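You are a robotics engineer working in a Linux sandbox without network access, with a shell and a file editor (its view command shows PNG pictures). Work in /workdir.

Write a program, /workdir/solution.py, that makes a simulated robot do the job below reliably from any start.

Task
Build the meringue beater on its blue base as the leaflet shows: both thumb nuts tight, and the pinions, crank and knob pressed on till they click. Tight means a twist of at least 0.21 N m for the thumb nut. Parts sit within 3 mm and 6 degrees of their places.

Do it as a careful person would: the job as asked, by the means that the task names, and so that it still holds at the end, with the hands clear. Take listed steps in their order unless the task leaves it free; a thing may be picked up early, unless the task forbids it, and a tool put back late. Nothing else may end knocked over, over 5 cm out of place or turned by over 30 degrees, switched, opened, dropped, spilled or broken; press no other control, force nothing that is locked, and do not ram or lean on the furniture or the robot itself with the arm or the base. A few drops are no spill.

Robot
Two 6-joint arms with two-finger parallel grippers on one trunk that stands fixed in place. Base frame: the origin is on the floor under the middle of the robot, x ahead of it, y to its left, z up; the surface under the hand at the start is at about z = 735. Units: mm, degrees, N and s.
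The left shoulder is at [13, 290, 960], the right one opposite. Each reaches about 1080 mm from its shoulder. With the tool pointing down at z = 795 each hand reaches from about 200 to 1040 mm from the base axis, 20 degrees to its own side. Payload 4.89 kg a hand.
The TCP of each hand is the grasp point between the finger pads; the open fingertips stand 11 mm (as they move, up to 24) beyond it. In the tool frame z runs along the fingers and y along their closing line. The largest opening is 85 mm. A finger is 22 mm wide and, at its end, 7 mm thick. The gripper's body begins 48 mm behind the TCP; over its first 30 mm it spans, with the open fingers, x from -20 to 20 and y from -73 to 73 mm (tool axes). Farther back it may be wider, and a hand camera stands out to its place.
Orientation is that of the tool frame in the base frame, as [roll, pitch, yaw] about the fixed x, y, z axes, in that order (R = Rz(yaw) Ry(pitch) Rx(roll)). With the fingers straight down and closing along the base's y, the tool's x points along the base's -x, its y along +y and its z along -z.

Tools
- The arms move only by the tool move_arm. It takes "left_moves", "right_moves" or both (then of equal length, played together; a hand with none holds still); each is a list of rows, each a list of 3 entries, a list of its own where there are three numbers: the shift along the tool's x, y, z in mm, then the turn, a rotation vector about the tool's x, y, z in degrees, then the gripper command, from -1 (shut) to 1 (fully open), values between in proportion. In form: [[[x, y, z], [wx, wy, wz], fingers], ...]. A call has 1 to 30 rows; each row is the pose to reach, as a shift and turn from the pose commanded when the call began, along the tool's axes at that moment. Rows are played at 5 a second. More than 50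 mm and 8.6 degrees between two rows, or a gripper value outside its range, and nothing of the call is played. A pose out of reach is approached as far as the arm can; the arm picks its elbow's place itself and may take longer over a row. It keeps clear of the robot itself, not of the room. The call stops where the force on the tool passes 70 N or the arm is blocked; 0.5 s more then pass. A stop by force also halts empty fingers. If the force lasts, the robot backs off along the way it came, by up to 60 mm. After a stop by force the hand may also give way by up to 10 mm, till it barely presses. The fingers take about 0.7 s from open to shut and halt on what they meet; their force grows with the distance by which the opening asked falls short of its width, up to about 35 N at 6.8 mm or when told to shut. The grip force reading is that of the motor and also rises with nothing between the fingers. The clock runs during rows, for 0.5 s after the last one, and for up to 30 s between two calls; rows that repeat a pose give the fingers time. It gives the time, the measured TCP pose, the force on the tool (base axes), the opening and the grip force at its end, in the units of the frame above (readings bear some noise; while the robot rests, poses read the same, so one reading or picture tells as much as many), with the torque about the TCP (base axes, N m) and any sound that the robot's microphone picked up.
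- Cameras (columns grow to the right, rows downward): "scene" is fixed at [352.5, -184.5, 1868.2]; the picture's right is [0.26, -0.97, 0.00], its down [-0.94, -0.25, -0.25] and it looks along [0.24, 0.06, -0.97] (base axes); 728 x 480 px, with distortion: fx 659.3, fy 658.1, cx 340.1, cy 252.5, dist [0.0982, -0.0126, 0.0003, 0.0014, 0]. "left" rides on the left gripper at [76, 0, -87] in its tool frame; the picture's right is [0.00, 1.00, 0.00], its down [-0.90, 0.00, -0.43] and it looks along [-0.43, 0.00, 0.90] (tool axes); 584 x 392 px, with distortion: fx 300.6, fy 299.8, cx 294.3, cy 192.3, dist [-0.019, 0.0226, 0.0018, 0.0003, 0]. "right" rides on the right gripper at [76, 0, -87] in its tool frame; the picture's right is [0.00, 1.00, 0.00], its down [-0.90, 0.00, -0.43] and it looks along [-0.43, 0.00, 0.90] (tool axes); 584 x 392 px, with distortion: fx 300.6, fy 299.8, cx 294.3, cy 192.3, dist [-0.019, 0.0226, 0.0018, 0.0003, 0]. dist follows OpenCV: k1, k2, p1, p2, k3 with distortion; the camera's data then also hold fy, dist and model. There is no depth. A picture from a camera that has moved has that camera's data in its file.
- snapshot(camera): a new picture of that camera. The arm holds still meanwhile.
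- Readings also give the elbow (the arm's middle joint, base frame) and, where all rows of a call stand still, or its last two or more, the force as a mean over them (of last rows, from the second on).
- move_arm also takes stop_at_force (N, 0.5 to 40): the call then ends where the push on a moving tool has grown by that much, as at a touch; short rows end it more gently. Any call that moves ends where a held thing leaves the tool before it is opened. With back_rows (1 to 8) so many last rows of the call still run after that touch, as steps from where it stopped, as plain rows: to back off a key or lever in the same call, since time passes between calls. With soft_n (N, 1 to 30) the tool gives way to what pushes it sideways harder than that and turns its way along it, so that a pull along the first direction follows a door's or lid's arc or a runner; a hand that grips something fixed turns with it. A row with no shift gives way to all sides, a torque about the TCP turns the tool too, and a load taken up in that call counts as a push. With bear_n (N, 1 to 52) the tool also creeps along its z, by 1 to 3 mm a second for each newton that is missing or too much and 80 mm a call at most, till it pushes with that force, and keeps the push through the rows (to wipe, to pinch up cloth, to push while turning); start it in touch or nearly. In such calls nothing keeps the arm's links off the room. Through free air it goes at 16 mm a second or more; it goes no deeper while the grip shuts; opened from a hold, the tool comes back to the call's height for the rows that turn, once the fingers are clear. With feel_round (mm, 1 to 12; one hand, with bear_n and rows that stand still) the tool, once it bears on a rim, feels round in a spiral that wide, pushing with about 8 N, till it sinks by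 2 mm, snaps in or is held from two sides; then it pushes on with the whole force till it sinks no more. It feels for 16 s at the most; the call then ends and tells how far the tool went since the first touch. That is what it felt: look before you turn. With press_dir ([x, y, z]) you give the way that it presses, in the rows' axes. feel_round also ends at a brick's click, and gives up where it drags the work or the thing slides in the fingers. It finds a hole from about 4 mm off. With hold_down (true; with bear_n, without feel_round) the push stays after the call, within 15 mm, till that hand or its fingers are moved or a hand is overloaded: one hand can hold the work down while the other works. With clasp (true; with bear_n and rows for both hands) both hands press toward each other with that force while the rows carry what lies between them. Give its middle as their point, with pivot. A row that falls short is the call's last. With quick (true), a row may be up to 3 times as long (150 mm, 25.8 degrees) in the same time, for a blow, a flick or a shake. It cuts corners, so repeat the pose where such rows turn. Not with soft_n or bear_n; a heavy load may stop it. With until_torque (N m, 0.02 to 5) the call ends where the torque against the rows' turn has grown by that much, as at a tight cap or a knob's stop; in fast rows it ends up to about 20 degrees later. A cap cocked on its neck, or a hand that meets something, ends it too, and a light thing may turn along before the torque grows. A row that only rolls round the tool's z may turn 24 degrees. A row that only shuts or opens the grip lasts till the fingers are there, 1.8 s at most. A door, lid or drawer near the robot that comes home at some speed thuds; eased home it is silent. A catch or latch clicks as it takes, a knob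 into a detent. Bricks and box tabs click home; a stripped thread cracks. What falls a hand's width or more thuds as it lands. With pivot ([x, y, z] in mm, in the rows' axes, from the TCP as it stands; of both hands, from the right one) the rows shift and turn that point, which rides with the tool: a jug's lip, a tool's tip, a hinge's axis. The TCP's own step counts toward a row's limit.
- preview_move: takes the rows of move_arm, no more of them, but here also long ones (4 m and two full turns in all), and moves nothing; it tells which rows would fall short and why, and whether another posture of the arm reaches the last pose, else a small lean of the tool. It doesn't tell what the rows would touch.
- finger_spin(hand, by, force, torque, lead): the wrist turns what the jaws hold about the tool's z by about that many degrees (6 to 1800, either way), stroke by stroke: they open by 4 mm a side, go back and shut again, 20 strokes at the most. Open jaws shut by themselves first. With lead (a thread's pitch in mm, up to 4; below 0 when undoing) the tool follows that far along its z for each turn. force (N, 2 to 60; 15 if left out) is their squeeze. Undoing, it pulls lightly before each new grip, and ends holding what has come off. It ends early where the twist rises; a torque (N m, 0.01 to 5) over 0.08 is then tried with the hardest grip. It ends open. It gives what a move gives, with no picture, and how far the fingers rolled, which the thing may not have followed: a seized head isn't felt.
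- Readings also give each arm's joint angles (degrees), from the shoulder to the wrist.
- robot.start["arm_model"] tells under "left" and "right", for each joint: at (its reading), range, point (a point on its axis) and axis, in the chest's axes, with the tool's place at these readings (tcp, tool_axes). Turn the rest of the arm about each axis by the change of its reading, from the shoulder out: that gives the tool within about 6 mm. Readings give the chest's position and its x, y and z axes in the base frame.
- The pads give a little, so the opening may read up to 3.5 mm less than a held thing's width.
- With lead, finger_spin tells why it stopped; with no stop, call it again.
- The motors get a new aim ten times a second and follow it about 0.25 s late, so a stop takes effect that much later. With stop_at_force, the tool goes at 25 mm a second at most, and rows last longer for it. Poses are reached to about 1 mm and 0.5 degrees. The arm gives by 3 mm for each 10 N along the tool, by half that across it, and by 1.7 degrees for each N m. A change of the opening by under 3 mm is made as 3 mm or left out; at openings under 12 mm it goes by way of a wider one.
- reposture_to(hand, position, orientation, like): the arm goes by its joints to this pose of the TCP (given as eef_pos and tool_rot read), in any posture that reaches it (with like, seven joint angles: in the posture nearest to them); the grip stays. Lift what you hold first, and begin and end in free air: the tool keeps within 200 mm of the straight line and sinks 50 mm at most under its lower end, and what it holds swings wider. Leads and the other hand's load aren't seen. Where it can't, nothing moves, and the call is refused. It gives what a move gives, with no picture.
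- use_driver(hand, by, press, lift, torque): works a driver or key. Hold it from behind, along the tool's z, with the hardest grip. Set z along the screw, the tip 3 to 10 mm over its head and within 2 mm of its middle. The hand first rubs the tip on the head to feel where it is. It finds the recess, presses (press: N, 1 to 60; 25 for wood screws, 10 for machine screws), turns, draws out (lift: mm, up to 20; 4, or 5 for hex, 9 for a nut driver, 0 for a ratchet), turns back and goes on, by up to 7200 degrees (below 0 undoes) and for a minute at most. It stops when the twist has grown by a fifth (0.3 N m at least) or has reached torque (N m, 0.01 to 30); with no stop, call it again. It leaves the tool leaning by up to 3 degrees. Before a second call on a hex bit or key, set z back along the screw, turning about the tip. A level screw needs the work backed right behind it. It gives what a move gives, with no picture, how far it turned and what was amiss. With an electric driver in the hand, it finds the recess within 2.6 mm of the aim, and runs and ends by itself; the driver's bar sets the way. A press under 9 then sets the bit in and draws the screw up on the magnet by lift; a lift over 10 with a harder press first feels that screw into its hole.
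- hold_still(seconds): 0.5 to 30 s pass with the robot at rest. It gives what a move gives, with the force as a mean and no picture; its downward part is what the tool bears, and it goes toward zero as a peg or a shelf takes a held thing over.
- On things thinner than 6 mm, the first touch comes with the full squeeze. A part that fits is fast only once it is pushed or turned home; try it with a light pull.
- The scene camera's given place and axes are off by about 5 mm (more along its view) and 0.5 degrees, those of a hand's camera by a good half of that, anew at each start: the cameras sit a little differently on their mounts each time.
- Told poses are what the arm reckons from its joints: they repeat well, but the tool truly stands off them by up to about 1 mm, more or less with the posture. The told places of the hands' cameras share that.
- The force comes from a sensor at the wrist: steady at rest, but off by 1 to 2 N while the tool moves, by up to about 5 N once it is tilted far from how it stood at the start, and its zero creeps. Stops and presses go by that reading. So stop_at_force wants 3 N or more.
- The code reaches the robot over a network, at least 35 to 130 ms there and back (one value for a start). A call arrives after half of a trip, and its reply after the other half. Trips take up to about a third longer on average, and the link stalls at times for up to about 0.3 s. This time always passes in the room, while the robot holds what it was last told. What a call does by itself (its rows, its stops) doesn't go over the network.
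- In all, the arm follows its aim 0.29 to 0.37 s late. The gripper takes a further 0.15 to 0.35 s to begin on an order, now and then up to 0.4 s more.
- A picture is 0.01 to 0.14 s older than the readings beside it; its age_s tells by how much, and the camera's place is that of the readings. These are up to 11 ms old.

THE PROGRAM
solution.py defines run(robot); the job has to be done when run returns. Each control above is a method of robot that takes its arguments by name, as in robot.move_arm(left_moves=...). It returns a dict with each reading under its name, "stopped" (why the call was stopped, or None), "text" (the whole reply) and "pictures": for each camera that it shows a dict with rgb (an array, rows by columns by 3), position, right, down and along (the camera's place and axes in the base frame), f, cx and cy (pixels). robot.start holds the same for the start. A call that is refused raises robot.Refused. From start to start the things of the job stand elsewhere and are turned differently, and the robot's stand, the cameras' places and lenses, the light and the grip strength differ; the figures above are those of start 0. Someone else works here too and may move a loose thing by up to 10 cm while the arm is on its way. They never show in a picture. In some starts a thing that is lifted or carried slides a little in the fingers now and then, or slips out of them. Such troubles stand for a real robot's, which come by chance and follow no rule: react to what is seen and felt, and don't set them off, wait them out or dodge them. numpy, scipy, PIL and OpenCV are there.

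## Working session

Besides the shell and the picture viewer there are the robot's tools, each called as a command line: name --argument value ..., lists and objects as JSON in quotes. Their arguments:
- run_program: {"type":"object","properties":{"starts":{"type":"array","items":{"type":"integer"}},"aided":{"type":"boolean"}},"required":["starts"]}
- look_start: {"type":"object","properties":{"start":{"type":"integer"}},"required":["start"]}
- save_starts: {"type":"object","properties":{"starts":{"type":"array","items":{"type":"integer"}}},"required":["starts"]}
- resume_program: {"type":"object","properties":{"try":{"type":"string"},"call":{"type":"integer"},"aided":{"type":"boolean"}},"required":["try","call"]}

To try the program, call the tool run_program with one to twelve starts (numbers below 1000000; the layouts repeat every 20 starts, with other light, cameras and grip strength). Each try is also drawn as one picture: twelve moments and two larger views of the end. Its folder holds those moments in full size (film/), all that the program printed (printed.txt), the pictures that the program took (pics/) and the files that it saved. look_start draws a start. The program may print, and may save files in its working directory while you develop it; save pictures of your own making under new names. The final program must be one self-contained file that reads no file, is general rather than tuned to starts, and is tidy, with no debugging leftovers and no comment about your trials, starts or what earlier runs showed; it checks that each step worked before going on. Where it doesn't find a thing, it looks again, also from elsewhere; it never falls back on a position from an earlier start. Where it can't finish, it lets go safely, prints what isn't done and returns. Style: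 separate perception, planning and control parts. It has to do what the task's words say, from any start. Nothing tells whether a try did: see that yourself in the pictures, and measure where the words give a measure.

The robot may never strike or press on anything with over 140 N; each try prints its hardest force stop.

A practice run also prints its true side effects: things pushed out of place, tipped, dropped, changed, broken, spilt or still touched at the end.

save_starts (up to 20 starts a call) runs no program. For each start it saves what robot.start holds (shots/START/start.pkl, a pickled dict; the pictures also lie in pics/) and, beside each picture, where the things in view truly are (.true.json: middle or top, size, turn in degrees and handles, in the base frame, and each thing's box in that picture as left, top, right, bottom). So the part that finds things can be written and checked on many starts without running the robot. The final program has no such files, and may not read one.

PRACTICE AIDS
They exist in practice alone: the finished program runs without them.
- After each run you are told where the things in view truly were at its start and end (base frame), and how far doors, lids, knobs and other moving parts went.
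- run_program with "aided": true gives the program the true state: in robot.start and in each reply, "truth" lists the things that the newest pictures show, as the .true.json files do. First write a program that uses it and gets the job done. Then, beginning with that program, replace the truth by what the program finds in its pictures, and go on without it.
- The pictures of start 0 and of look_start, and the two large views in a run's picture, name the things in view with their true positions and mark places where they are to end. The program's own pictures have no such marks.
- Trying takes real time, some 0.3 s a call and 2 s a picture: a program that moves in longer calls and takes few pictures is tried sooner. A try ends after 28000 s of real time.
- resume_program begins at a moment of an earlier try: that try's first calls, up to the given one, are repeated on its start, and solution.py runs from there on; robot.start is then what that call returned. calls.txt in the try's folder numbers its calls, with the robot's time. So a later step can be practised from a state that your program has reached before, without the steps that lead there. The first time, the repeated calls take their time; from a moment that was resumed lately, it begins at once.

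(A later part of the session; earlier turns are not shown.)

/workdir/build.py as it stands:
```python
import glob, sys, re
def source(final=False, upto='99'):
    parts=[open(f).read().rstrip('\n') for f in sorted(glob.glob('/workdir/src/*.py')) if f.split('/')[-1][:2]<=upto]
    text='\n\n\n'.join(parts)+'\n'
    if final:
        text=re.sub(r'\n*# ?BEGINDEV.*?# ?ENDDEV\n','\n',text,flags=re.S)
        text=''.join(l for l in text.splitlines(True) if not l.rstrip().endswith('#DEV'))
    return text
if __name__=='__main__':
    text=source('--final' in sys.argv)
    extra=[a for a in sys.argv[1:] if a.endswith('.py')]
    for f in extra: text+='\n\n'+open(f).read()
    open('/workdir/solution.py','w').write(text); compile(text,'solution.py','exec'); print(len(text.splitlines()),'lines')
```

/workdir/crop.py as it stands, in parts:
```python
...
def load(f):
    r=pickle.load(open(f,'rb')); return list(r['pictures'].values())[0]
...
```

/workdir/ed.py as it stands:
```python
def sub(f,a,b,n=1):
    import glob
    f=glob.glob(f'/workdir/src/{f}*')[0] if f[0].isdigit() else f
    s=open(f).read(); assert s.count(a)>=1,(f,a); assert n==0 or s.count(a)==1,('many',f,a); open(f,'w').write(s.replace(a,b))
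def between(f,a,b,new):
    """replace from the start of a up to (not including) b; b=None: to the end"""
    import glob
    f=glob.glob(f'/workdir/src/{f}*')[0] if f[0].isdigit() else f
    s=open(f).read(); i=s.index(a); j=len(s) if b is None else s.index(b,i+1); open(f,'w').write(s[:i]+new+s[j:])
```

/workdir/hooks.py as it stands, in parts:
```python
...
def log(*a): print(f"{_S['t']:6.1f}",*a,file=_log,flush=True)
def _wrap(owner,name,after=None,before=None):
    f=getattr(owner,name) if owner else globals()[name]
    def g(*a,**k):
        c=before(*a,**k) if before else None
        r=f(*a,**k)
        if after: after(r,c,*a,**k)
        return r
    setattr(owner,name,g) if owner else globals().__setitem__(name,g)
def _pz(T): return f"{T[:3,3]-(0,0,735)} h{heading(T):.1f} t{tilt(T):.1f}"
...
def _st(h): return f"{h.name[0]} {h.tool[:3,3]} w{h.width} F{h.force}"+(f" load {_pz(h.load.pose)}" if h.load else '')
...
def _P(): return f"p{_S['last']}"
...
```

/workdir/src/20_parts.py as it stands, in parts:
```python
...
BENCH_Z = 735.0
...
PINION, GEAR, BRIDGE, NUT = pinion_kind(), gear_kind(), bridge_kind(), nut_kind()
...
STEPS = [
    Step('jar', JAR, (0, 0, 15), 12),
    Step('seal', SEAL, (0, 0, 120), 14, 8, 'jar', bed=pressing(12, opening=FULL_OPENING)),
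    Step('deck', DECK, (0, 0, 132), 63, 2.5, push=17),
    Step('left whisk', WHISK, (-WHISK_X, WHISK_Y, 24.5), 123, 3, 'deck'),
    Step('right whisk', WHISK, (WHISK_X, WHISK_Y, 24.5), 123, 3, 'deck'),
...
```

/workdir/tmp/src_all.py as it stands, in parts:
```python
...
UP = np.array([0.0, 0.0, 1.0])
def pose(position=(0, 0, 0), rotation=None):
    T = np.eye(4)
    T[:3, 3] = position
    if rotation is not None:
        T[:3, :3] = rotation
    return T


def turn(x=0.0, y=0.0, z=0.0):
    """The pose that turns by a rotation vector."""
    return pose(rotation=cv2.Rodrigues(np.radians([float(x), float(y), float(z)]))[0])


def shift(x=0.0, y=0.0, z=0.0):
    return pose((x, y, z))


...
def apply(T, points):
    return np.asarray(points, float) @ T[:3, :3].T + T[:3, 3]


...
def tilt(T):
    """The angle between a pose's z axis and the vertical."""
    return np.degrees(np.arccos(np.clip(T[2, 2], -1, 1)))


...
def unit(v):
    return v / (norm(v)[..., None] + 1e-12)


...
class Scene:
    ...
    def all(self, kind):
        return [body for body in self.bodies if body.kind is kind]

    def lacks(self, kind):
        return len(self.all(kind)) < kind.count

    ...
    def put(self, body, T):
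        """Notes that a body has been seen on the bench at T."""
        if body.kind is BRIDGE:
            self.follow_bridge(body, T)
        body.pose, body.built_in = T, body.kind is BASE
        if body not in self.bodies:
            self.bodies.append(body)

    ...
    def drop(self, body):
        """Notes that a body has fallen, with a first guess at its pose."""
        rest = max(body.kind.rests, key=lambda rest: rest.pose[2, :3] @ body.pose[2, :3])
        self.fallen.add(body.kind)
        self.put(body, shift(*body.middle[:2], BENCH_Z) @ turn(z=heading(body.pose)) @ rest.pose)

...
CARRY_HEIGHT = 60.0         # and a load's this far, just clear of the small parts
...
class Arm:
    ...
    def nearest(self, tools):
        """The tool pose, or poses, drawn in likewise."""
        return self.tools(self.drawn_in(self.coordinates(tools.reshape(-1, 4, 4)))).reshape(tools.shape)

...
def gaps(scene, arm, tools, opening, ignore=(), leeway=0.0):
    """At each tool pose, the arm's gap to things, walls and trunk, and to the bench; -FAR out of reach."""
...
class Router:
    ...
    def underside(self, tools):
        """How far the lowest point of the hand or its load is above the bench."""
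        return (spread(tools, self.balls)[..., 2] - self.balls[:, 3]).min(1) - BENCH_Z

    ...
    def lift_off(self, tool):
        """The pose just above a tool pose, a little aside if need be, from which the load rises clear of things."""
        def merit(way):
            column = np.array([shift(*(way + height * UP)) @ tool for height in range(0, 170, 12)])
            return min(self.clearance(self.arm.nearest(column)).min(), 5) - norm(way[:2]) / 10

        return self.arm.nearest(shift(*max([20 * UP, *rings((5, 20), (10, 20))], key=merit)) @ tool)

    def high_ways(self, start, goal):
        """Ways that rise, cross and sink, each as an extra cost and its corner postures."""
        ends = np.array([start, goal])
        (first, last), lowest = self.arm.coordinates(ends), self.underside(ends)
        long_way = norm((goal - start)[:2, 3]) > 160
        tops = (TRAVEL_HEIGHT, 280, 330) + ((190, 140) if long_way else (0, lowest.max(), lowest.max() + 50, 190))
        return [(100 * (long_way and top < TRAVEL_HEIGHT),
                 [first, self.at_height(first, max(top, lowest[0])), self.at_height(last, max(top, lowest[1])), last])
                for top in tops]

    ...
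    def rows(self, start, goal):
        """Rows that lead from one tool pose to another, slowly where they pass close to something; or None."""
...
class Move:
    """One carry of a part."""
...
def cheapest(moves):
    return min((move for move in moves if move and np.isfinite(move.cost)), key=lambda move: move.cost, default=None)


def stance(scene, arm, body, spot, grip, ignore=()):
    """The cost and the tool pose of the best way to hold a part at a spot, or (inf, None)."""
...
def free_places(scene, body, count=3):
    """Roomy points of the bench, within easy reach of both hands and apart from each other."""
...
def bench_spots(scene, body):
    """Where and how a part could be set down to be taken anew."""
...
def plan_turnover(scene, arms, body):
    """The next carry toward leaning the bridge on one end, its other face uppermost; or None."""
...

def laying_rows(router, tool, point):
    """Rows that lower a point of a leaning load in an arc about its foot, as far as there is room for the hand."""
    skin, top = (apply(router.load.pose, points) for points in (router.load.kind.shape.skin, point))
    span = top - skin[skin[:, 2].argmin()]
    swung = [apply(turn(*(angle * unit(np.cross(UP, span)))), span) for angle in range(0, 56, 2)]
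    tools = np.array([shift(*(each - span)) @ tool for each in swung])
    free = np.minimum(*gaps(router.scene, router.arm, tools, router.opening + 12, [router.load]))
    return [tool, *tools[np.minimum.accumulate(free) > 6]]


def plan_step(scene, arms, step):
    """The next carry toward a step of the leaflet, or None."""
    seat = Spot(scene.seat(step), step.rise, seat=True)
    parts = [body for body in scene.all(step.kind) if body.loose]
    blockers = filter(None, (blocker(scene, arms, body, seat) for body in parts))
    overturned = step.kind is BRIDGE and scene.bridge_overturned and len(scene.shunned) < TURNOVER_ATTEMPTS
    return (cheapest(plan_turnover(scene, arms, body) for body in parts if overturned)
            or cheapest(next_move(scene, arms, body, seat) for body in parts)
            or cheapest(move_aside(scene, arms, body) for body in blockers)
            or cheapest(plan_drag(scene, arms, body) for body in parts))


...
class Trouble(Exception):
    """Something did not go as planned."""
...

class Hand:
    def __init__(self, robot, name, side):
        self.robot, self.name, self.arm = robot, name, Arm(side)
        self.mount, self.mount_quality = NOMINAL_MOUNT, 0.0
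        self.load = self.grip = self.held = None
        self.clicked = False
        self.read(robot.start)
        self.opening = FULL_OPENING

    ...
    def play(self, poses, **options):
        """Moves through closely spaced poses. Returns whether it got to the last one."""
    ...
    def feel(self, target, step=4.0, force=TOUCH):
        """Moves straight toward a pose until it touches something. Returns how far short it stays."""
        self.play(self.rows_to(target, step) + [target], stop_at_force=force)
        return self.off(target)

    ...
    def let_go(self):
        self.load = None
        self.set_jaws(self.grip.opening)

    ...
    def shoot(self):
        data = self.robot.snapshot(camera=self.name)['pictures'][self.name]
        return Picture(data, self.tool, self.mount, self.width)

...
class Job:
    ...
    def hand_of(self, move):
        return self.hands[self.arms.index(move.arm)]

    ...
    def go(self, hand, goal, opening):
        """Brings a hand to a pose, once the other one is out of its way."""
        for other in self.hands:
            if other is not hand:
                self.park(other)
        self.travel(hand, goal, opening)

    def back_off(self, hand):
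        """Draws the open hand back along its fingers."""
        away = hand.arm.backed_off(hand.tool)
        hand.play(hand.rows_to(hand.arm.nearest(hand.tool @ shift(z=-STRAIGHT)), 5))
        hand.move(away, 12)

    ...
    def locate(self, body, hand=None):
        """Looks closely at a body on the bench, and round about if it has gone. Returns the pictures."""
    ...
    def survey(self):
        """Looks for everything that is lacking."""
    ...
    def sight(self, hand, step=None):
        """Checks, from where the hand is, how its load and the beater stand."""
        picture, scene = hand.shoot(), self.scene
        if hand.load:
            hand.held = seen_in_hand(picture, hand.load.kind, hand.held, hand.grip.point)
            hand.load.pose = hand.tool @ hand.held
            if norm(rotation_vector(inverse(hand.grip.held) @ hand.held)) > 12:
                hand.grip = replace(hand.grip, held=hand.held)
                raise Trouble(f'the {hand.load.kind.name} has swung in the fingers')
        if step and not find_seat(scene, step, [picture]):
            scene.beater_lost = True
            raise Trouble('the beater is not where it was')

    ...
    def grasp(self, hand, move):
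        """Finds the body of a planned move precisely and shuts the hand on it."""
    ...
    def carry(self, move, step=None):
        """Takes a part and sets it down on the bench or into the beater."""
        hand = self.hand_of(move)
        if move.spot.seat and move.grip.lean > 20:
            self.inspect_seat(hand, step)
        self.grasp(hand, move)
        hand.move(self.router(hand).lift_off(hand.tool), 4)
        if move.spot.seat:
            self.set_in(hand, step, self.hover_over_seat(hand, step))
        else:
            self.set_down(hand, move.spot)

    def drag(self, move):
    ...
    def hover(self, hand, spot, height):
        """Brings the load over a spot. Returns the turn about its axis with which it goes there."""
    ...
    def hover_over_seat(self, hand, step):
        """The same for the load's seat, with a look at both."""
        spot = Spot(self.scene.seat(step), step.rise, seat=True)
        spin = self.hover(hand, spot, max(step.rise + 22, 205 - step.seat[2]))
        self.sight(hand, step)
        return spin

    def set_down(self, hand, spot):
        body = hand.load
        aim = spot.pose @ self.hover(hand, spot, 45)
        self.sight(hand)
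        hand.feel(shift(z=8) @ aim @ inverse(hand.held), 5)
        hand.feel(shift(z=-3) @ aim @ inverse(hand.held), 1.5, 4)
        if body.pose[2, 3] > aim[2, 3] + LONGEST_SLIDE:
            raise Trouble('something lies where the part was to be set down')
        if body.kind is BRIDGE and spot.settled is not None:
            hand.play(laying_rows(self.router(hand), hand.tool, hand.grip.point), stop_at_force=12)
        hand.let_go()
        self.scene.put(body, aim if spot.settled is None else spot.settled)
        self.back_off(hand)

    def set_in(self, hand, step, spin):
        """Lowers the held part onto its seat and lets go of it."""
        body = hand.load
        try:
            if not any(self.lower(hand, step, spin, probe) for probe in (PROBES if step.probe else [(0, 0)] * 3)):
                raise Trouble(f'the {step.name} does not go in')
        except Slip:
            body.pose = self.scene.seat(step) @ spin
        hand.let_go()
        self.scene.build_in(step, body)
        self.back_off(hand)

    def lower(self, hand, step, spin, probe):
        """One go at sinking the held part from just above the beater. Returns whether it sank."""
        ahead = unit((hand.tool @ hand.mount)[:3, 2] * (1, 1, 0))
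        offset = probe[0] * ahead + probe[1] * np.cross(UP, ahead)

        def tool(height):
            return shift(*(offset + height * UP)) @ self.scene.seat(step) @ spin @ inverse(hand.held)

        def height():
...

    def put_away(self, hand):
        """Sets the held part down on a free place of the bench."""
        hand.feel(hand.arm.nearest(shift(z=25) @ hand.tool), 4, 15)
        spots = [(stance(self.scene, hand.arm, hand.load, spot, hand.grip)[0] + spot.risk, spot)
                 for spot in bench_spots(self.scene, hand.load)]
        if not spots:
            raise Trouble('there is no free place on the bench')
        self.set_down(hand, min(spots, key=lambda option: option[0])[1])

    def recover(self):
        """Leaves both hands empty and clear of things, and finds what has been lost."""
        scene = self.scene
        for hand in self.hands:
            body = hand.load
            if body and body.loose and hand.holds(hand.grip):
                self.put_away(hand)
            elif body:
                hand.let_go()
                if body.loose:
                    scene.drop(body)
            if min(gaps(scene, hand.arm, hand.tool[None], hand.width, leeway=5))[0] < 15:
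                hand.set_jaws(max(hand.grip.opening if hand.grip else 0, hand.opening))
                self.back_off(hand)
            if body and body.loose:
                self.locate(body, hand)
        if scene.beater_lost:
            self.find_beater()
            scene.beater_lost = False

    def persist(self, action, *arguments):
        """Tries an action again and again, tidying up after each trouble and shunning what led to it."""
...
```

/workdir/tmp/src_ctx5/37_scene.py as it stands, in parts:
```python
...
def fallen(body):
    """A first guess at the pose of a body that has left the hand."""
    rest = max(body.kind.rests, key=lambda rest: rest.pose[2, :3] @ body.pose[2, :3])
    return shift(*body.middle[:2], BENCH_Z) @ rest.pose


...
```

```bash
cd /workdir && cat > e14.py <<'E'
from ed import *
between('45',"def laying_rows(","def plan_step(","")
sub('40',"""    def high_ways(self, start, goal):""","""    def roomy_rows(self, tool, ways):
        \"\"\"Rows that shift a tool pose by one way after the other, for as long as the arm has room.\"\"\"
        tools = np.array([shift(*way) @ tool for way in ways])
        free = np.minimum(*gaps(self.scene, self.arm, tools, self.opening, [self.load], leeway=5))
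        return [tool, *tools[np.minimum.accumulate(free) > 12]]

    def sinking_rows(self, tool):
        return self.roomy_rows(tool, np.outer(np.arange(3, 400, 3), -UP))

    def laying_rows(self, tool, point):
        \"\"\"Rows that lower a point of a leaning load in an arc about its foot.\"\"\"
        skin = apply(self.load.pose, self.load.kind.shape.skin)
        span = apply(self.load.pose, point) - skin[skin[:, 2].argmin()]
        axis = unit(np.cross(UP, span))
        return self.roomy_rows(tool, [apply(turn(*(angle * axis)), span) - span for angle in range(2, 56, 2)])

    def high_ways(self, start, goal):""")
sub('60',"""        if body.kind is BRIDGE and spot.settled is not None:
            hand.play(laying_rows(self.router(hand), hand.tool, hand.grip.point), stop_at_force=12)
        hand.let_go()
        self.scene.put(body, aim if spot.settled is None else spot.settled)
        self.back_off(hand)
""","""        hand.let_go()
        self.scene.put(body, aim if spot.settled is None else spot.settled)
        self.back_off(hand)

    def lay_over(self, hand, spot):
        \"\"\"Leans the load on its far end, and lowers the held end while it swivels between the pads.\"\"\"
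        body = hand.load
        self.hover(hand, spot, 45)
        with suppress(Swing):
            self.sight(hand)
        hand.play(self.router(hand).sinking_rows(hand.tool), stop_at_force=4)
        hand.play(self.router(hand).laying_rows(hand.tool, hand.grip.point), stop_at_force=12)
        hand.let_go()
        self.scene.put(body, spot.settled)
        self.back_off(hand)

    def leave(self, hand):
        \"\"\"Lowers the load as it hangs, till it touches or the arm has no more room, and lets go of it.\"\"\"
        body = hand.load
        hand.play(self.router(hand).sinking_rows(hand.tool), stop_at_force=4)
        hand.let_go()
        self.scene.drop(body)
        self.back_off(hand)
""")
sub('60',"""            self.set_in(hand, step, self.hover_over_seat(hand, step))
        else:""","""            self.set_in(hand, step, self.hover_over_seat(hand, step))
        elif move.body.kind is BRIDGE and move.spot.settled is not None:
            self.lay_over(hand, move.spot)
        else:""")
sub('60',"raise Trouble(f'the {hand.load.kind.name} has swung","raise Swing(f'the {hand.load.kind.name} has swung")
sub('50','''class Hand:''','''class Swing(Trouble):
    """What the hand holds has turned between the pads."""


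class Hand:''')
between('60',"    def put_away(self, hand):","    def recover(self):",'''    def put_away(self, hand):
        """Sets the held part down on a free place of the bench, squarely if it can."""
        scene, body = self.scene, hand.load
        hand.feel(hand.arm.nearest(shift(z=25) @ hand.tool), 4, 15)
        move = cheapest(Move(cost + spot.risk, body, hand.arm, hand.grip, tool, spot) for spot in bench_spots(scene, body)
                        for cost, tool in [stance(scene, hand.arm, body, spot, hand.grip)])
        if move:
            return self.set_down(hand, move.spot)
        router = self.router(hand)
        for place in free_places(scene, body):
            goal = shift(*(place - body.middle)[:2], CARRY_HEIGHT - router.underside(hand.tool[None])[0]) @ hand.tool
            if router.rows(hand.tool, goal):
                self.go(hand, goal, 0)
                return self.leave(hand)
        raise Trouble('there is no free place on the bench')

''')
sub('60',"""                if hand.load:
                    hand.feel(shift(z=BENCH_Z - hand.tool[2, 3]) @ hand.tool)
                    hand.let_go()
                    self.back_off(hand)
""","""                if hand.load:
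                    self.leave(hand)
""")
E
python3 e14.py && cat > turn13.py <<'E'
def _truth():
    return [(x['centre'],x['yaw'],x['tilt']) for x in _S.get('truth') or [] if x['name']=='gear bridge']
def _right(j):
    sc=j.scene
    for _ in range(5):
        if sc.lacks(BRIDGE): j.survey()
        b=sc.all(BRIDGE)[0]; j.locate(b); log('TURN state',sc.bridge_overturned,_pz(b.pose),_truth())
        if not sc.bridge_overturned: return
        m=plan_turnover(sc,j.arms,b)
        if not m: log('TURN none'); return
        j.carry(m)
def _lg(h):
    if h.load and h.load.kind is BRIDGE and h.grip.lean>30:
        h.shoot(); log('TURN before letting go',_P(),_truth())
_wrap(Hand,'let_go',before=_lg)
_wrap(Router,'laying_rows',lambda r,c,ro,tool,p: log('TURN arc from',tool[:3,3],len(r)))
_wrap(Job,'leave',before=lambda j,h: log('LEAVE',_st(h)))
_wrap(Job,'sight',lambda r,c,j,h,*a: h.load and h.load.kind is BRIDGE and log('TURN sight',_P(),_truth(),(h.load.middle,round(tilt(h.load.pose)))))
def _deep(j):
    sc=j.scene; b=sc.all(BRIDGE)[0]
    if BRIDGE in sc.fallen or b.pose[2,3]<745: return
    m=plan_step(sc,j.arms,STEPS[8]); h=j.hand_of(m); j.grasp(h,m); h.move(j.router(h).lift_off(h.tool),4); j.hover_over_seat(h,STEPS[8])
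    raise Trouble('injected')
def _build(j):
    j.persist(j.take_stock); sc=j.scene
    j.persist(j.bring_within_reach)
    for step in STEPS[:7]:
        for h in j.hands: h.clicked=False
        j.persist(j.fit_part,step); j.done.append(step)
    j.persist(_deep,j); sc.fallen.add(BRIDGE)
    for k in range(4):
        sc.bridge_overturned=True; j.persist(_right,j)
Job.build=_build
ATTEMPTS=6
E
python3 build.py hooks.py turn13.py
```

```text
2794 lines
```

run_program --starts '[304,307,309,310]' --aided true

```text
start 304: the program ran to its end; ended at 1336 s after 580 calls; force stops 0; side effects: none; picture: runs/040_start304/film.png
truly, at the start (base frame, mm): beater base middle [700.0, -33.0, 829.0], turned -91.0 degrees; beater jar middle [513.0, 371.0, 791.0], turned 79.0 degrees; jar seal middle [679.0, 190.0, 741.0], turned -88.0 degrees; gear deck middle [737.0, -310.0, 752.0], turned -85.0 degrees; beater whisk middle [490.0, 217.0, 805.0], turned 7.0 degrees; beater whisk middle [695.0, 372.0, 805.0], turned -41.0 degrees; red drive gear middle [447.0, -35.0, 763.0], turned 51.0 degrees; gear bridge middle [615.0, -298.0, 754.0], turned -84.0 degrees; brass pinion middle [461.0, -156.0, 743.0], turned 165.0 degrees; brass pinion middle [531.0, 143.0, 743.0], turned -9.0 degrees; thumb nut middle [420.0, -211.0, 743.0], turned -52.0 degrees; thumb nut middle [462.0, -336.0, 743.0], turned 21.0 degrees; beater crank middle [570.0, -51.0, 744.0], turned 33.0 degrees; wooden crank knob middle [568.0, 23.0, 746.0], turned -5.0 degrees; bridge rest middle [610.0, -299.0, 743.0], turned -84.0 degrees; gear block middle [537.0, -225.0, 744.0], turned -90.0 degrees
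truly, at the end (base frame, mm): beater base middle [700.0, -33.0, 829.0], turned -91.0 degrees; beater jar middle [701.0, -34.0, 806.0], turned 32.0 degrees; jar seal middle [701.0, -33.0, 860.0], turned -107.0 degrees; gear deck middle [701.0, -33.0, 884.0], turned -91.0 degrees; beater whisk middle [689.0, -13.0, 829.0], turned -19.0 degrees; beater whisk middle [689.0, -55.0, 829.0], turned -156.0 degrees; red drive gear middle [447.0, -35.0, 763.0], turned 51.0 degrees; gear bridge middle [891.0, -430.0, 738.0], turned -179.0 degrees; brass pinion middle [689.0, -55.0, 891.0], turned -176.0 degrees; brass pinion middle [689.0, -13.0, 891.0], turned -57.0 degrees; thumb nut middle [420.0, -211.0, 743.0], turned -52.0 degrees; thumb nut middle [462.0, -336.0, 743.0], turned 21.0 degrees; beater crank middle [570.0, -51.0, 744.0], turned 33.0 degrees; wooden crank knob middle [568.0, 23.0, 746.0], turned -5.0 degrees
Trouble: the fingers missed the pinion.
Trouble: injected.
Trouble: the bridge cannot be taken that way.
Trouble: the bridge cannot be taken that way.
Not done: drive gear, bridge, left thumb nut, right thumb nut, crank, knob.
sim 1336s cpu 241s pics 157

start 307: the program ran to its end; ended at 1367 s after 547 calls; force stops 0; side effects: none; picture: runs/040_start307/film.png
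truly, at the start (base frame, mm): beater base middle [762.0, -101.0, 829.0], turned 170.0 degrees; beater jar middle [454.0, 202.0, 791.0], turned 58.0 degrees; jar seal middle [763.0, 97.0, 741.0], turned -6.0 degrees; gear deck middle [836.0, -300.0, 752.0], turned -86.0 degrees; beater whisk middle [805.0, 375.0, 805.0], turned -165.0 degrees; beater whisk middle [598.0, 8.0, 805.0], turned 146.0 degrees; red drive gear middle [598.0, -400.0, 763.0], turned -153.0 degrees; gear bridge middle [707.0, -349.0, 754.0], turned -88.0 degrees; brass pinion middle [686.0, 195.0, 743.0], turned 157.0 degrees; brass pinion middle [534.0, -252.0, 743.0], turned -104.0 degrees; thumb nut middle [551.0, -173.0, 743.0], turned -76.0 degrees; thumb nut middle [555.0, -121.0, 743.0], turned -63.0 degrees; beater crank middle [603.0, -189.0, 744.0], turned -87.0 degrees; wooden crank knob middle [617.0, 277.0, 746.0], turned 68.0 degrees; gear block middle [637.0, -275.0, 744.0], turned -90.0 degrees; bridge rest middle [701.0, -349.0, 743.0], turned -88.0 degrees
truly, at the end (base frame, mm): beater base middle [762.0, -101.0, 829.0], turned 170.0 degrees; beater jar middle [763.0, -102.0, 806.0], turned 19.0 degrees; jar seal middle [763.0, -102.0, 860.0], turned 1.0 degrees; gear deck middle [762.0, -102.0, 884.0], turned 170.0 degrees; beater whisk middle [744.0, -86.0, 829.0], turned 86.0 degrees; beater whisk middle [786.0, -94.0, 829.0], turned -164.0 degrees; red drive gear middle [598.0, -400.0, 763.0], turned -153.0 degrees; gear bridge middle [521.0, 294.0, 738.0], turned -118.0 degrees; brass pinion middle [744.0, -86.0, 891.0], turned 85.0 degrees; brass pinion middle [786.0, -94.0, 891.0], turned -131.0 degrees; thumb nut middle [551.0, -173.0, 743.0], turned -76.0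 degrees; thumb nut middle [555.0, -121.0, 743.0], turned -63.0 degrees; beater crank middle [603.0, -189.0, 744.0], turned -87.0 degrees; wooden crank knob middle [619.0, 276.0, 746.0], turned 20.0 degrees
Trouble: the fingers missed the seal.
Trouble: injected.
Not done: drive gear, bridge, left thumb nut, right thumb nut, crank, knob.
sim 1367s cpu 212s pics 147

start 309: the program ran to its end; ended at 1151 s after 484 calls; force stops 0; side effects: none; picture: runs/040_start309/film.png
truly, at the start (base frame, mm): beater base middle [811.0, -37.0, 829.0], turned -80.0 degrees; beater jar middle [523.0, 72.0, 791.0], turned 25.0 degrees; jar seal middle [754.0, 163.0, 741.0], turned -91.0 degrees; gear deck middle [836.0, -302.0, 752.0], turned 85.0 degrees; beater whisk middle [681.0, 56.0, 805.0], turned 113.0 degrees; beater whisk middle [607.0, 338.0, 805.0], turned 139.0 degrees; red drive gear middle [641.0, -146.0, 763.0], turned 88.0 degrees; gear bridge middle [715.0, -299.0, 754.0], turned -89.0 degrees; brass pinion middle [649.0, 38.0, 743.0], turned 136.0 degrees; brass pinion middle [593.0, -41.0, 743.0], turned 153.0 degrees; thumb nut middle [552.0, -199.0, 743.0], turned -2.0 degrees; thumb nut middle [493.0, -146.0, 743.0], turned 168.0 degrees; beater crank middle [619.0, -359.0, 744.0], turned -32.0 degrees; wooden crank knob middle [450.0, 207.0, 746.0], turned 44.0 degrees; whisk rack middle [785.0, 305.0, 800.0], turned -90.0 degrees; gear block middle [637.0, -225.0, 744.0], turned -90.0 degrees
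truly, at the end (base frame, mm): beater base middle [811.0, -37.0, 829.0], turned -80.0 degrees; beater jar middle [812.0, -38.0, 806.0], turned 20.0 degrees; jar seal middle [812.0, -38.0, 860.0], turned -62.0 degrees; gear deck middle [811.0, -37.0, 884.0], turned -80.0 degrees; beater whisk middle [795.0, -18.0, 829.0], turned 56.0 degrees; beater whisk middle [803.0, -59.0, 829.0], turned 111.0 degrees; red drive gear middle [641.0, -146.0, 763.0], turned 88.0 degrees; gear bridge middle [686.0, 178.0, 738.0], turned -176.0 degrees; brass pinion middle [803.0, -59.0, 891.0], turned -168.0 degrees; brass pinion middle [795.0, -18.0, 891.0], turned 103.0 degrees; thumb nut middle [552.0, -199.0, 743.0], turned -2.0 degrees; thumb nut middle [493.0, -146.0, 743.0], turned 168.0 degrees; beater crank middle [619.0, -359.0, 744.0], turned -32.0 degrees; wooden crank knob middle [450.0, 207.0, 746.0], turned 44.0 degrees
Trouble: the fingers met something on their way in.
Trouble: injected.
Not done: drive gear, bridge, left thumb nut, right thumb nut, crank, knob.
sim 1151s cpu 175s pics 121

start 310: the program ran to its end; ended at 737 s after 259 calls; force stops 0; side effects: none; picture: runs/040_start310/film.png
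truly, at the start (base frame, mm): beater base middle [654.0, -58.0, 829.0], turned -91.0 degrees; beater jar middle [575.0, 157.0, 791.0], turned -88.0 degrees; jar seal middle [745.0, 156.0, 741.0], turned -97.0 degrees; gear deck middle [738.0, -291.0, 752.0], turned -86.0 degrees; beater whisk middle [763.0, 336.0, 805.0], turned -20.0 degrees; beater whisk middle [817.0, 218.0, 805.0], turned 123.0 degrees; red drive gear middle [429.0, -380.0, 763.0], turned -58.0 degrees; gear bridge middle [623.0, -293.0, 754.0], turned -90.0 degrees; brass pinion middle [771.0, 17.0, 743.0], turned -7.0 degrees; brass pinion middle [551.0, -9.0, 743.0], turned -47.0 degrees; thumb nut middle [416.0, 202.0, 743.0], turned -32.0 degrees; thumb nut middle [421.0, -203.0, 743.0], turned 62.0 degrees; beater crank middle [502.0, -339.0, 744.0], turned -85.0 degrees; wooden crank knob middle [532.0, -145.0, 746.0], turned -107.0 degrees; gear block middle [537.0, -225.0, 744.0], turned -90.0 degrees; bridge rest middle [618.0, -293.0, 743.0], turned -90.0 degrees
truly, at the end (base frame, mm): beater base middle [654.0, -58.0, 829.0], turned -91.0 degrees; beater jar middle [653.0, -58.0, 806.0], turned -119.0 degrees; jar seal middle [653.0, -59.0, 860.0], turned -165.0 degrees; gear deck middle [655.0, -58.0, 884.0], turned -91.0 degrees; beater whisk middle [675.0, -92.0, 881.0], turned 30.0 degrees; beater whisk middle [643.0, -37.0, 829.0], turned 130.0 degrees; red drive gear middle [429.0, -380.0, 763.0], turned -58.0 degrees; gear bridge middle [623.0, -293.0, 754.0], turned -90.0 degrees; brass pinion middle [771.0, 17.0, 743.0], turned -7.0 degrees; brass pinion middle [551.0, -9.0, 743.0], turned -47.0 degrees; thumb nut middle [416.0, 202.0, 743.0], turned -32.0 degrees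; thumb nut middle [421.0, -203.0, 743.0], turned 62.0 degrees; beater crank middle [502.0, -339.0, 744.0], turned -85.0 degrees; wooden crank knob middle [532.0, -145.0, 746.0], turned -107.0 degrees
Trouble: the whisk slipped out of the fingers.
Trouble: the whisk is not where it was.
Trouble: the whisk is not where it was.
Trouble: the whisk cannot be found or taken.
Trouble: the whisk cannot be found or taken.
Trouble: the whisk is not where it was.
Gave up: the whisk is not where it was.
Not done: right whisk, left pinion, right pinion, drive gear, bridge, left thumb nut, right thumb nut, crank, knob.
sim 737s cpu 262s pics 79
```

```bash
cd /workdir; for s in 304 307 309; do echo == $s; sed -n '/injected/,$p' runs/040_start$s/log.txt | grep "TURN\|LEAVE\|TROUBLE\|ARMP\|HEARD\|STOP\|in hand\|lean 55 cost" | grep -v "TURN sight" | cut -c1-150 | head -40; done | head -c 10000; echo; sed -n '/CARRY whisk/,$p' runs/040_start310/log.txt | cut -c1-210 | head -50
```

```text
== 304
 580.1 TROUBLE injected
 587.0 LEAVE r [459.8 200.1 816.4] w47.7 F[ 0.3  0.7 -0.3] load [448.2 200.5  62.2] h-91.4 t0.3
 619.5 TURN state True [448.2 200.6   0.4] h-91.3 t0.0 [([460.0, 200.0, 738.0], -91.0, 0)]
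 674.8 TURN state True [520.7 339.9   0.3] h89.9 t0.0 [([509.0, 340.0, 738.0], 90.0, 0)]
 674.8 CARRY bridge R lean 55 cost 25 from [509. 340.] to [ 872.2 -420.    84.5] h-0.0 t120.0
 724.4    p84 in hand [-1.9  0.   2.7] [-0.1  0.   0. ] sup 0.68
 732.8 TURN arc from [ 810.2 -419.9  826.3] 1
 733.7 TURN before letting go p85 [([895.0, -430.0, 788.0], 2.0, 148)]
 762.0 TURN state False [ 888.5 -417.7   -0.4] h-178.2 t0.0 [([889.0, -430.0, 738.0], 2.0, 180)]
 769.5 TURN state True [ 888.3 -417.9   -0.3] h-178.2 t0.0 [([889.0, -430.0, 738.0], 2.0, 180)]
 835.1 TURN state True [520.6 340.6   0.3] h89.3 t0.0 [([509.0, 340.0, 738.0], -91.0, 180)]
 835.1 CARRY bridge R lean 55 cost 27 from [508.9 340.8] to [ 872.2 -420.    84.5] h-0.0 t120.0
 858.5 TROUBLE the bridge cannot be taken that way
 874.0 TURN state True [520.6 340.5   0.3] h89.3 t0.0 [([509.0, 340.0, 738.0], -91.0, 180)]
 874.0 CARRY bridge R lean 55 cost 27 from [508.9 340.7] to [ 872.2 -420.    84.5] h-0.0 t120.0
 898.7 TROUBLE the bridge cannot be taken that way
 914.0 TURN state True [520.5 340.5   0.3] h89.3 t0.0 [([509.0, 340.0, 738.0], -91.0, 180)]
 914.0 CARRY bridge R lean 55 cost 27 from [508.8 340.7] to [ 872.2 -420.    84.5] h-0.0 t120.0
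 967.7    p111 in hand [-0.5  0.   5.9] [-0.1 -5.   0. ] sup 0.74
 976.0 TURN arc from [ 809.5 -419.4  824.9] 1
 976.9 TURN before letting go p112 [([900.0, -431.0, 787.0], -179.0, 32)]
1006.3 TURN state False [ 893.1 -419.6   -0.4] h-178.9 t0.1 [([893.0, -432.0, 738.0], -179.0, 0)]
1013.6 TURN state True [ 893.2 -419.6   -0.4] h-178.9 t0.1 [([893.0, -432.0, 738.0], -179.0, 0)]
1081.2 TURN state True [520.5 340.7   0.3] h90.2 t0.0 [([509.0, 340.0, 738.0], 90.0, 0)]
1081.2 CARRY bridge R lean 55 cost 24 from [508.8 340.7] to [ 872.2 -420.    84.5] h-0.0 t120.0
1129.7    p130 in hand [-4.8 -0.2  5.2] [ 0. -0. -0.] sup 0.57
1138.3 TURN arc from [ 809.8 -420.1  822.7] 1
1139.2 TURN before letting go p131 [([896.0, -430.0, 787.0], 2.0, 149)]
1168.4 TURN state False [ 890.7 -419.7   -0.3] h-179.6 t0.0 []
1175.7 TURN state True [ 890.6 -419.6   -0.3] h-179.6 t0.0 []
1240.8 TURN state True [520.7 340.1   0. ] h89.7 t0.0 []
1240.8 CARRY bridge R lean 55 cost 26 from [509.1 340.2] to [ 872.2 -420.    84.5] h-0.0 t120.0
1287.4    p149 in hand [-2.2 -0.5  3.3] [ 0.1  0.  -0. ] sup 0.60
1296.0 TURN arc from [ 810.8 -419.8  822.1] 1
1296.9 TURN before letting go p150 [([897.0, -431.0, 786.0], -179.0, 31)]
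1326.3 TURN state False [ 890.6 -417.6   -0.3] h-178.4 t0.0 [([891.0, -430.0, 738.0], -179.0, 0)]
== 307
 596.5 TROUBLE injected
 604.0 LEAVE r [538.6  99.9 816.7] w47.6 F[-0.2 -1.2 -1.3] load [540.8 111.4  62.2] h169.8 t0.1
 644.7 TURN state True [541.  111.5   0.1] h170.0 t0.0 [([539.0, 100.0, 738.0], 170.0, 0)]
 709.3 TURN state True [479.5 240.1  -0. ] h90.4 t0.0 [([468.0, 240.0, 738.0], 90.0, 0)]
 709.3 CARRY bridge R lean 55 cost 20 from [467.8 240.1] to [506.1 285.2  84.5] h60.0 t120.0
 762.8    p82 in hand [-3.3  0.4  3.3] [-0.1  0.   0.1] sup 0.69
 771.6 TURN arc from [474.1 231.4 823.5] 1
 772.6 TURN before letting go p83 [([525.0, 301.0, 786.0], 62.0, 149)]
 815.6 TURN state False [512.7 301.   -0.1] h-117.1 t0.0 []
 826.1 TURN state True [512.9 301.   -0.1] h-117.1 t0.0 []
 888.9 TURN state True [480.1 240.7   0.1] h89.7 t0.0 [([469.0, 240.0, 738.0], -90.0, 180)]
 888.9 CARRY bridge R lean 55 cost 20 from [468.4 240.9] to [506.1 285.2  84.5] h60.0 t120.0
 940.3    p101 in hand [-1.1 -0.1  2. ] [ 0.1  0.  -0.1] sup 0.70
 949.1 TURN arc from [474.9 230.7 823.8] 1
 950.1 TURN before letting go p102 [([526.0, 300.0, 786.0], -118.0, 31)]
 993.9 TURN state False [512.5 299.9  -0.2] h-118.2 t0.0 [([523.0, 294.0, 738.0], -118.0, 0)]
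1005.1 TURN state True [512.7 300.2  -0.2] h-118.3 t0.1 [([523.0, 294.0, 738.0], -118.0, 0)]
1068.9 TURN state True [479.5 240.5  -0.3] h89.8 t0.0 [([468.0, 240.0, 738.0], 90.0, 0)]
1068.9 CARRY bridge R lean 55 cost 20 from [467.8 240.6] to [506.1 285.2  84.5] h60.0 t120.0
1122.1    p120 in hand [-2.   0.6  2.6] [-0.1 -0.   0.1] sup 0.68
1130.9 TURN arc from [474.8 230.8 823.6] 2
1132.1 TURN before letting go p121 [([524.0, 298.0, 785.0], 62.0, 150)]
1176.2 TURN state False [511.8 298.1  -0.3] h-116.6 t0.0 [([522.0, 293.0, 738.0], 63.0, 180)]
1187.2 TURN state True [511.8 298.4  -0.2] h-116.5 t0.0 [([522.0, 293.0, 738.0], 63.0, 180)]
1251.4 TURN state True [480.  240.5  -0.3] h89.9 t0.0 []
1251.4 CARRY bridge R lean 55 cost 20 from [468.4 240.6] to [506.1 285.2  84.5] h60.0 t120.0
1303.9    p139 in hand [-2.2  0.2  2.2] [-0.1  0.   0.1] sup 0.71
1312.7 TURN arc from [475.5 230.9 824.5] 2
1313.9 TURN before letting go p140 [([525.0, 297.0, 785.0], -118.0, 30)]
1358.1 TURN state False [510.2 299.7  -0.1] h-117.8 t0.0 [([521.0, 294.0, 738.0], -118.0, 0)]
== 309
 557.2 TROUBLE injected
 566.1 LEAVE r [541.2  34.6 818.4] w47.6 F[-0.2  0.8  0.4] load [528.9  37.4  62.1] h-79.9 t0.3
 612.5 TURN state True [530.   37.6   0.5] h-80.3 t0.0 [([541.0, 40.0, 738.0], -80.0, 0)]
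 612.5 CARRY bridge R lean 55 cost 20 from [541.5  39.5] to [585.2  66.1  84.5] h-150.0 t120.0
 665.7 TURN arc from [531.8  33.9 826.9] 2
 666.9 TURN before letting go p75 [([597.0, 83.0, 787.0], -151.0, 149)]
 745.8 TURN state False [595.7  71.9   3.6] h29.9 t5.4 [([589.0, 82.0, 738.0], -150.0, 180)]
 771.3 TURN state True [594.9  71.7   0.6] h29.8 t0.0 [([589.0, 82.0, 738.0], -150.0, 180)]
 771.3 CARRY bridge L lean 55 cost 19 from [589.2  81.9] to [672.2 180.   84.5] h-0.0 t120.0
 818.9    p87 in hand [-0.7 -0.4  2.4] [ 0.1  0.  -0.1] sup 0.60
 827.7 TURN arc from [609.5 181.  826.4] 1
 828.6 TURN before letting go p88 [([694.0, 171.0, 788.0], -179.0, 32)]
 865.2 TURN state False [687.5 182.1   0.3] h-179.1 t0.0 [([687.0, 171.0, 738.0], -179.0, 0)]
 876.2 TURN state True [687.8 182.1   0.3] h-179.0 t0.1 [([687.0, 171.0, 738.0], -179.0, 0)]
 876.2 CARRY bridge R lean 55 cost 20 from [687.9 170.4] to [585.2  66.1  84.5] h-150.0 t120.0
 930.4    p100 in hand [-0.8  0.2  1.5] [-0.1  0.   0.1] sup 0.71
 939.0 TURN arc from [530.6  34.5 826.2] 1
 940.0 TURN before letting go p101 [([599.0, 86.0, 789.0], -151.0, 147)]
1017.3 TURN state False [599.4  70.8   0.7] h28.0 t0.1 []
1045.0 TURN state True [599.5  71.    0.6] h28.1 t0.0 []
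1045.0 CARRY bridge L lean 55 cost 19 from [594.   81.3] to [672.2 180.   84.5] h-0.0 t120.0
1103.9 TURN arc from [609.2 179.5 826.3] 1
1104.9 TURN before letting go p114 [([694.0, 171.0, 788.0], -177.0, 32)]
1141.5 TURN state False [685.9 188.5   0.3] h-176.7 t0.1 [([686.0, 178.0, 738.0], -176.0, 0)]

 230.3 CARRY whisk L lean 0 cost 3 from [817.5 217.6] to seat
 247.4    p31 detect whisk 1.70/0.79@817,217t0 0.46/0.03@928,193t0 0.44/0.05@738,276t0
 253.9    p32 refit [0.  0.1 0.4] [-0.  -0.  -3.7] [817.2 217.3   0.6] h-1.5 t0.0
 260.8    shut 8.1
 260.8   took whisk lean 0 l [817.  217.7 885.9] w8.1 F[ 0.9 -0.3  0.3] load [817.3 217.4   0.9] h-5.2 t0.1
 267.4    p33 seat True [ 1.3 -0.1 -0.5] base [654.3 -58.2  -1. ] h-90.9 t0.0 host [  0.5   0.4 131.9] h-0.2 t0.1
 271.2    p34 seat True [-0.5 -0.3  0.4] base [654.  -58.5  -0.6] h-90.9 t0.1 host [  0.4   0.3 131.9] h-0.2 t0.2
 280.4    touch short 5.0 l [642.3 -38.2 909.7] w8.1 F[ 0.3 -0.6  1.2] load [641.9 -38.7  24.8] h-0.9 t0.3
 280.4   let go l [642.3 -38.2 909.7] w8.1 F[ 0.3 -0.6  1.2] load [641.9 -38.7  24.8] h-0.9 t0.3
 285.5   p35 seated left whisk True [ 0.9 -0.5  0.1] tilt 0.2 yaw 89.9 sup 0.81 col 0.76 | true z 829 tilt 0
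 285.5 CARRY whisk L lean 0 cost 3 from [763.  335.9] to seat
 296.7    p37 detect whisk 1.67/0.82@763,335t0 0.69/0.11@867,211t0 0.61/0.06@900,245t0
 303.0    p38 refit [0.1 0.  0.2] [-0.  -0.  -3.8] [763.1 335.4   0.4] h-0.8 t0.0
 310.0    shut 7.6
 310.0   took whisk lean 0 l [763.4 335.8 884.4] w7.6 F[0.7 0.2 0.7] load [763.2 335.4   0.6] h-4.6 t0.1
 318.3    STOP stopped in row 24 (left hand): the held thing left the tool; the commanded pose is now the measured one 
 318.3 TROUBLE the whisk slipped out of the fingers
 318.3 recover
 318.3   let go l [ 640.9  -79.7 1088.1] w0.0 F[ 0.2 -0.4  0.2] load [640.4 -79.5 204.4] h-105.9 t0.2
 332.2    p40 detect whisk 0.74/0.12@638,-205t0 0.72/0.18@720,-129t91 0.20/0.03@721,-139t87
 332.2    p40 detect whisk 0.66/0.25@718,-131t120 0.65/0.09@721,-101t0 0.26/0.06@642,-166t70
 364.2    p42 detect whisk 0.76/0.19@636,-202t0 0.74/0.17@719,-125t86 0.50/0.20@672,-78t112
 364.2    p42 detect whisk 0.74/0.17@719,-126t90 0.51/0.22@676,-84t88 0.48/0.07@719,-149t93
 364.2 TROUBLE the whisk is not where it was
 364.2 recover
 392.1 mount left [ 75.3  -1.7 -85.3] 1.0
 405.6 mount right [ 76.6  -0.4 -83.4] 0.95
 405.6    p48 detect whisk 1.00/0.31@739,-101t25 0.58/0.16@804,-68t98 0.57/0.13@607,-209t0
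 405.6 CARRY whisk R lean 30 cost 13 from [ 739.2 -101.1] to seat
 432.5    p50 seat True [ 0.3  1.  -0.4] base [654.  -57.7  -0.9] h-90.6 t0.1 host [  0.3   0.3 131.7] h-0.2 t0.1
 442.3    p52 detect whisk 0.65/0.29@593,-84t25 0.62/0.11@719,-113t4 0.55/0.08@646,-176t85
 442.3    p52 detect whisk 0.62/0.11@719,-113t4 0.53/0.08@646,-176t85 0.44/0.13@678,-130t69
 469.8    p54 detect whisk 0.75/0.17@723,-110t30 0.67/0.20@657,-270t28
 469.8    p54 detect whisk 0.75/0.17@723,-110t30
 469.8 TROUBLE the whisk is not where it was
 469.8 recover
 499.2 mount left [ 75.3  -1.7 -85.3] 1.0
 510.6 mount right [ 76.5  -0.2 -83.5] 0.99
 510.6    p60 detect whisk 0.78/0.22@527,-345t24 0.65/0.12@647,331t22
 531.3    p62 detect whisk 0.44/0.17@509,-328t96 0.35/0.09@607,-164t9 0.33/0.07@586,-366t19
 531.3    p62 detect whisk 0.48/0.19@518,-361t87 0.39/0.13@591,-343t2 0.34/0.10@576,-287t23
 554.6    p64 detect whisk 0.64/0.12@786,220t3
 554.6    p64 detect whisk 0.55/0.20@695,336t0
 554.6 TROUBLE the whisk cannot be found or taken
 554.6 recover
 572.4 mount left [ 75.3  -1.7 -85.3] 1.0
 577.0    OFF [0.2 2.1 2.5] [ 309.8  447.9 1077.5] 15 time: 577.0|left_eef_pos: [309.8, 447.9, 1077.5]|left_tool_rot: [-179.9, 0.2, -179.9]|left_ft_force: [1.0, -0.1, 0.9]|left_wrist_torque: [0.03, 0.14, -0.01]
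 585.7 mount right [ 76.5  -0.2 -83.5] 0.99
 585.7    p70 detect whisk 0.85/0.24@648,-25t19 0.70/0.16@718,-103t0 0.01/0.00@1023,146t86
 604.4    OFF [-0.7  2.5  1.7] [ 310.7 -452.5 1078.3] 19 time: 604.4|left_eef_pos: [310.1, 450.4, 1080.8]|left_tool_rot: [-179.9, 0.1, -179.9]|left_ft_force: [0.6, 0.1, 0.9]|left_wrist_torque: [0.0, 0.07, -0.03
```

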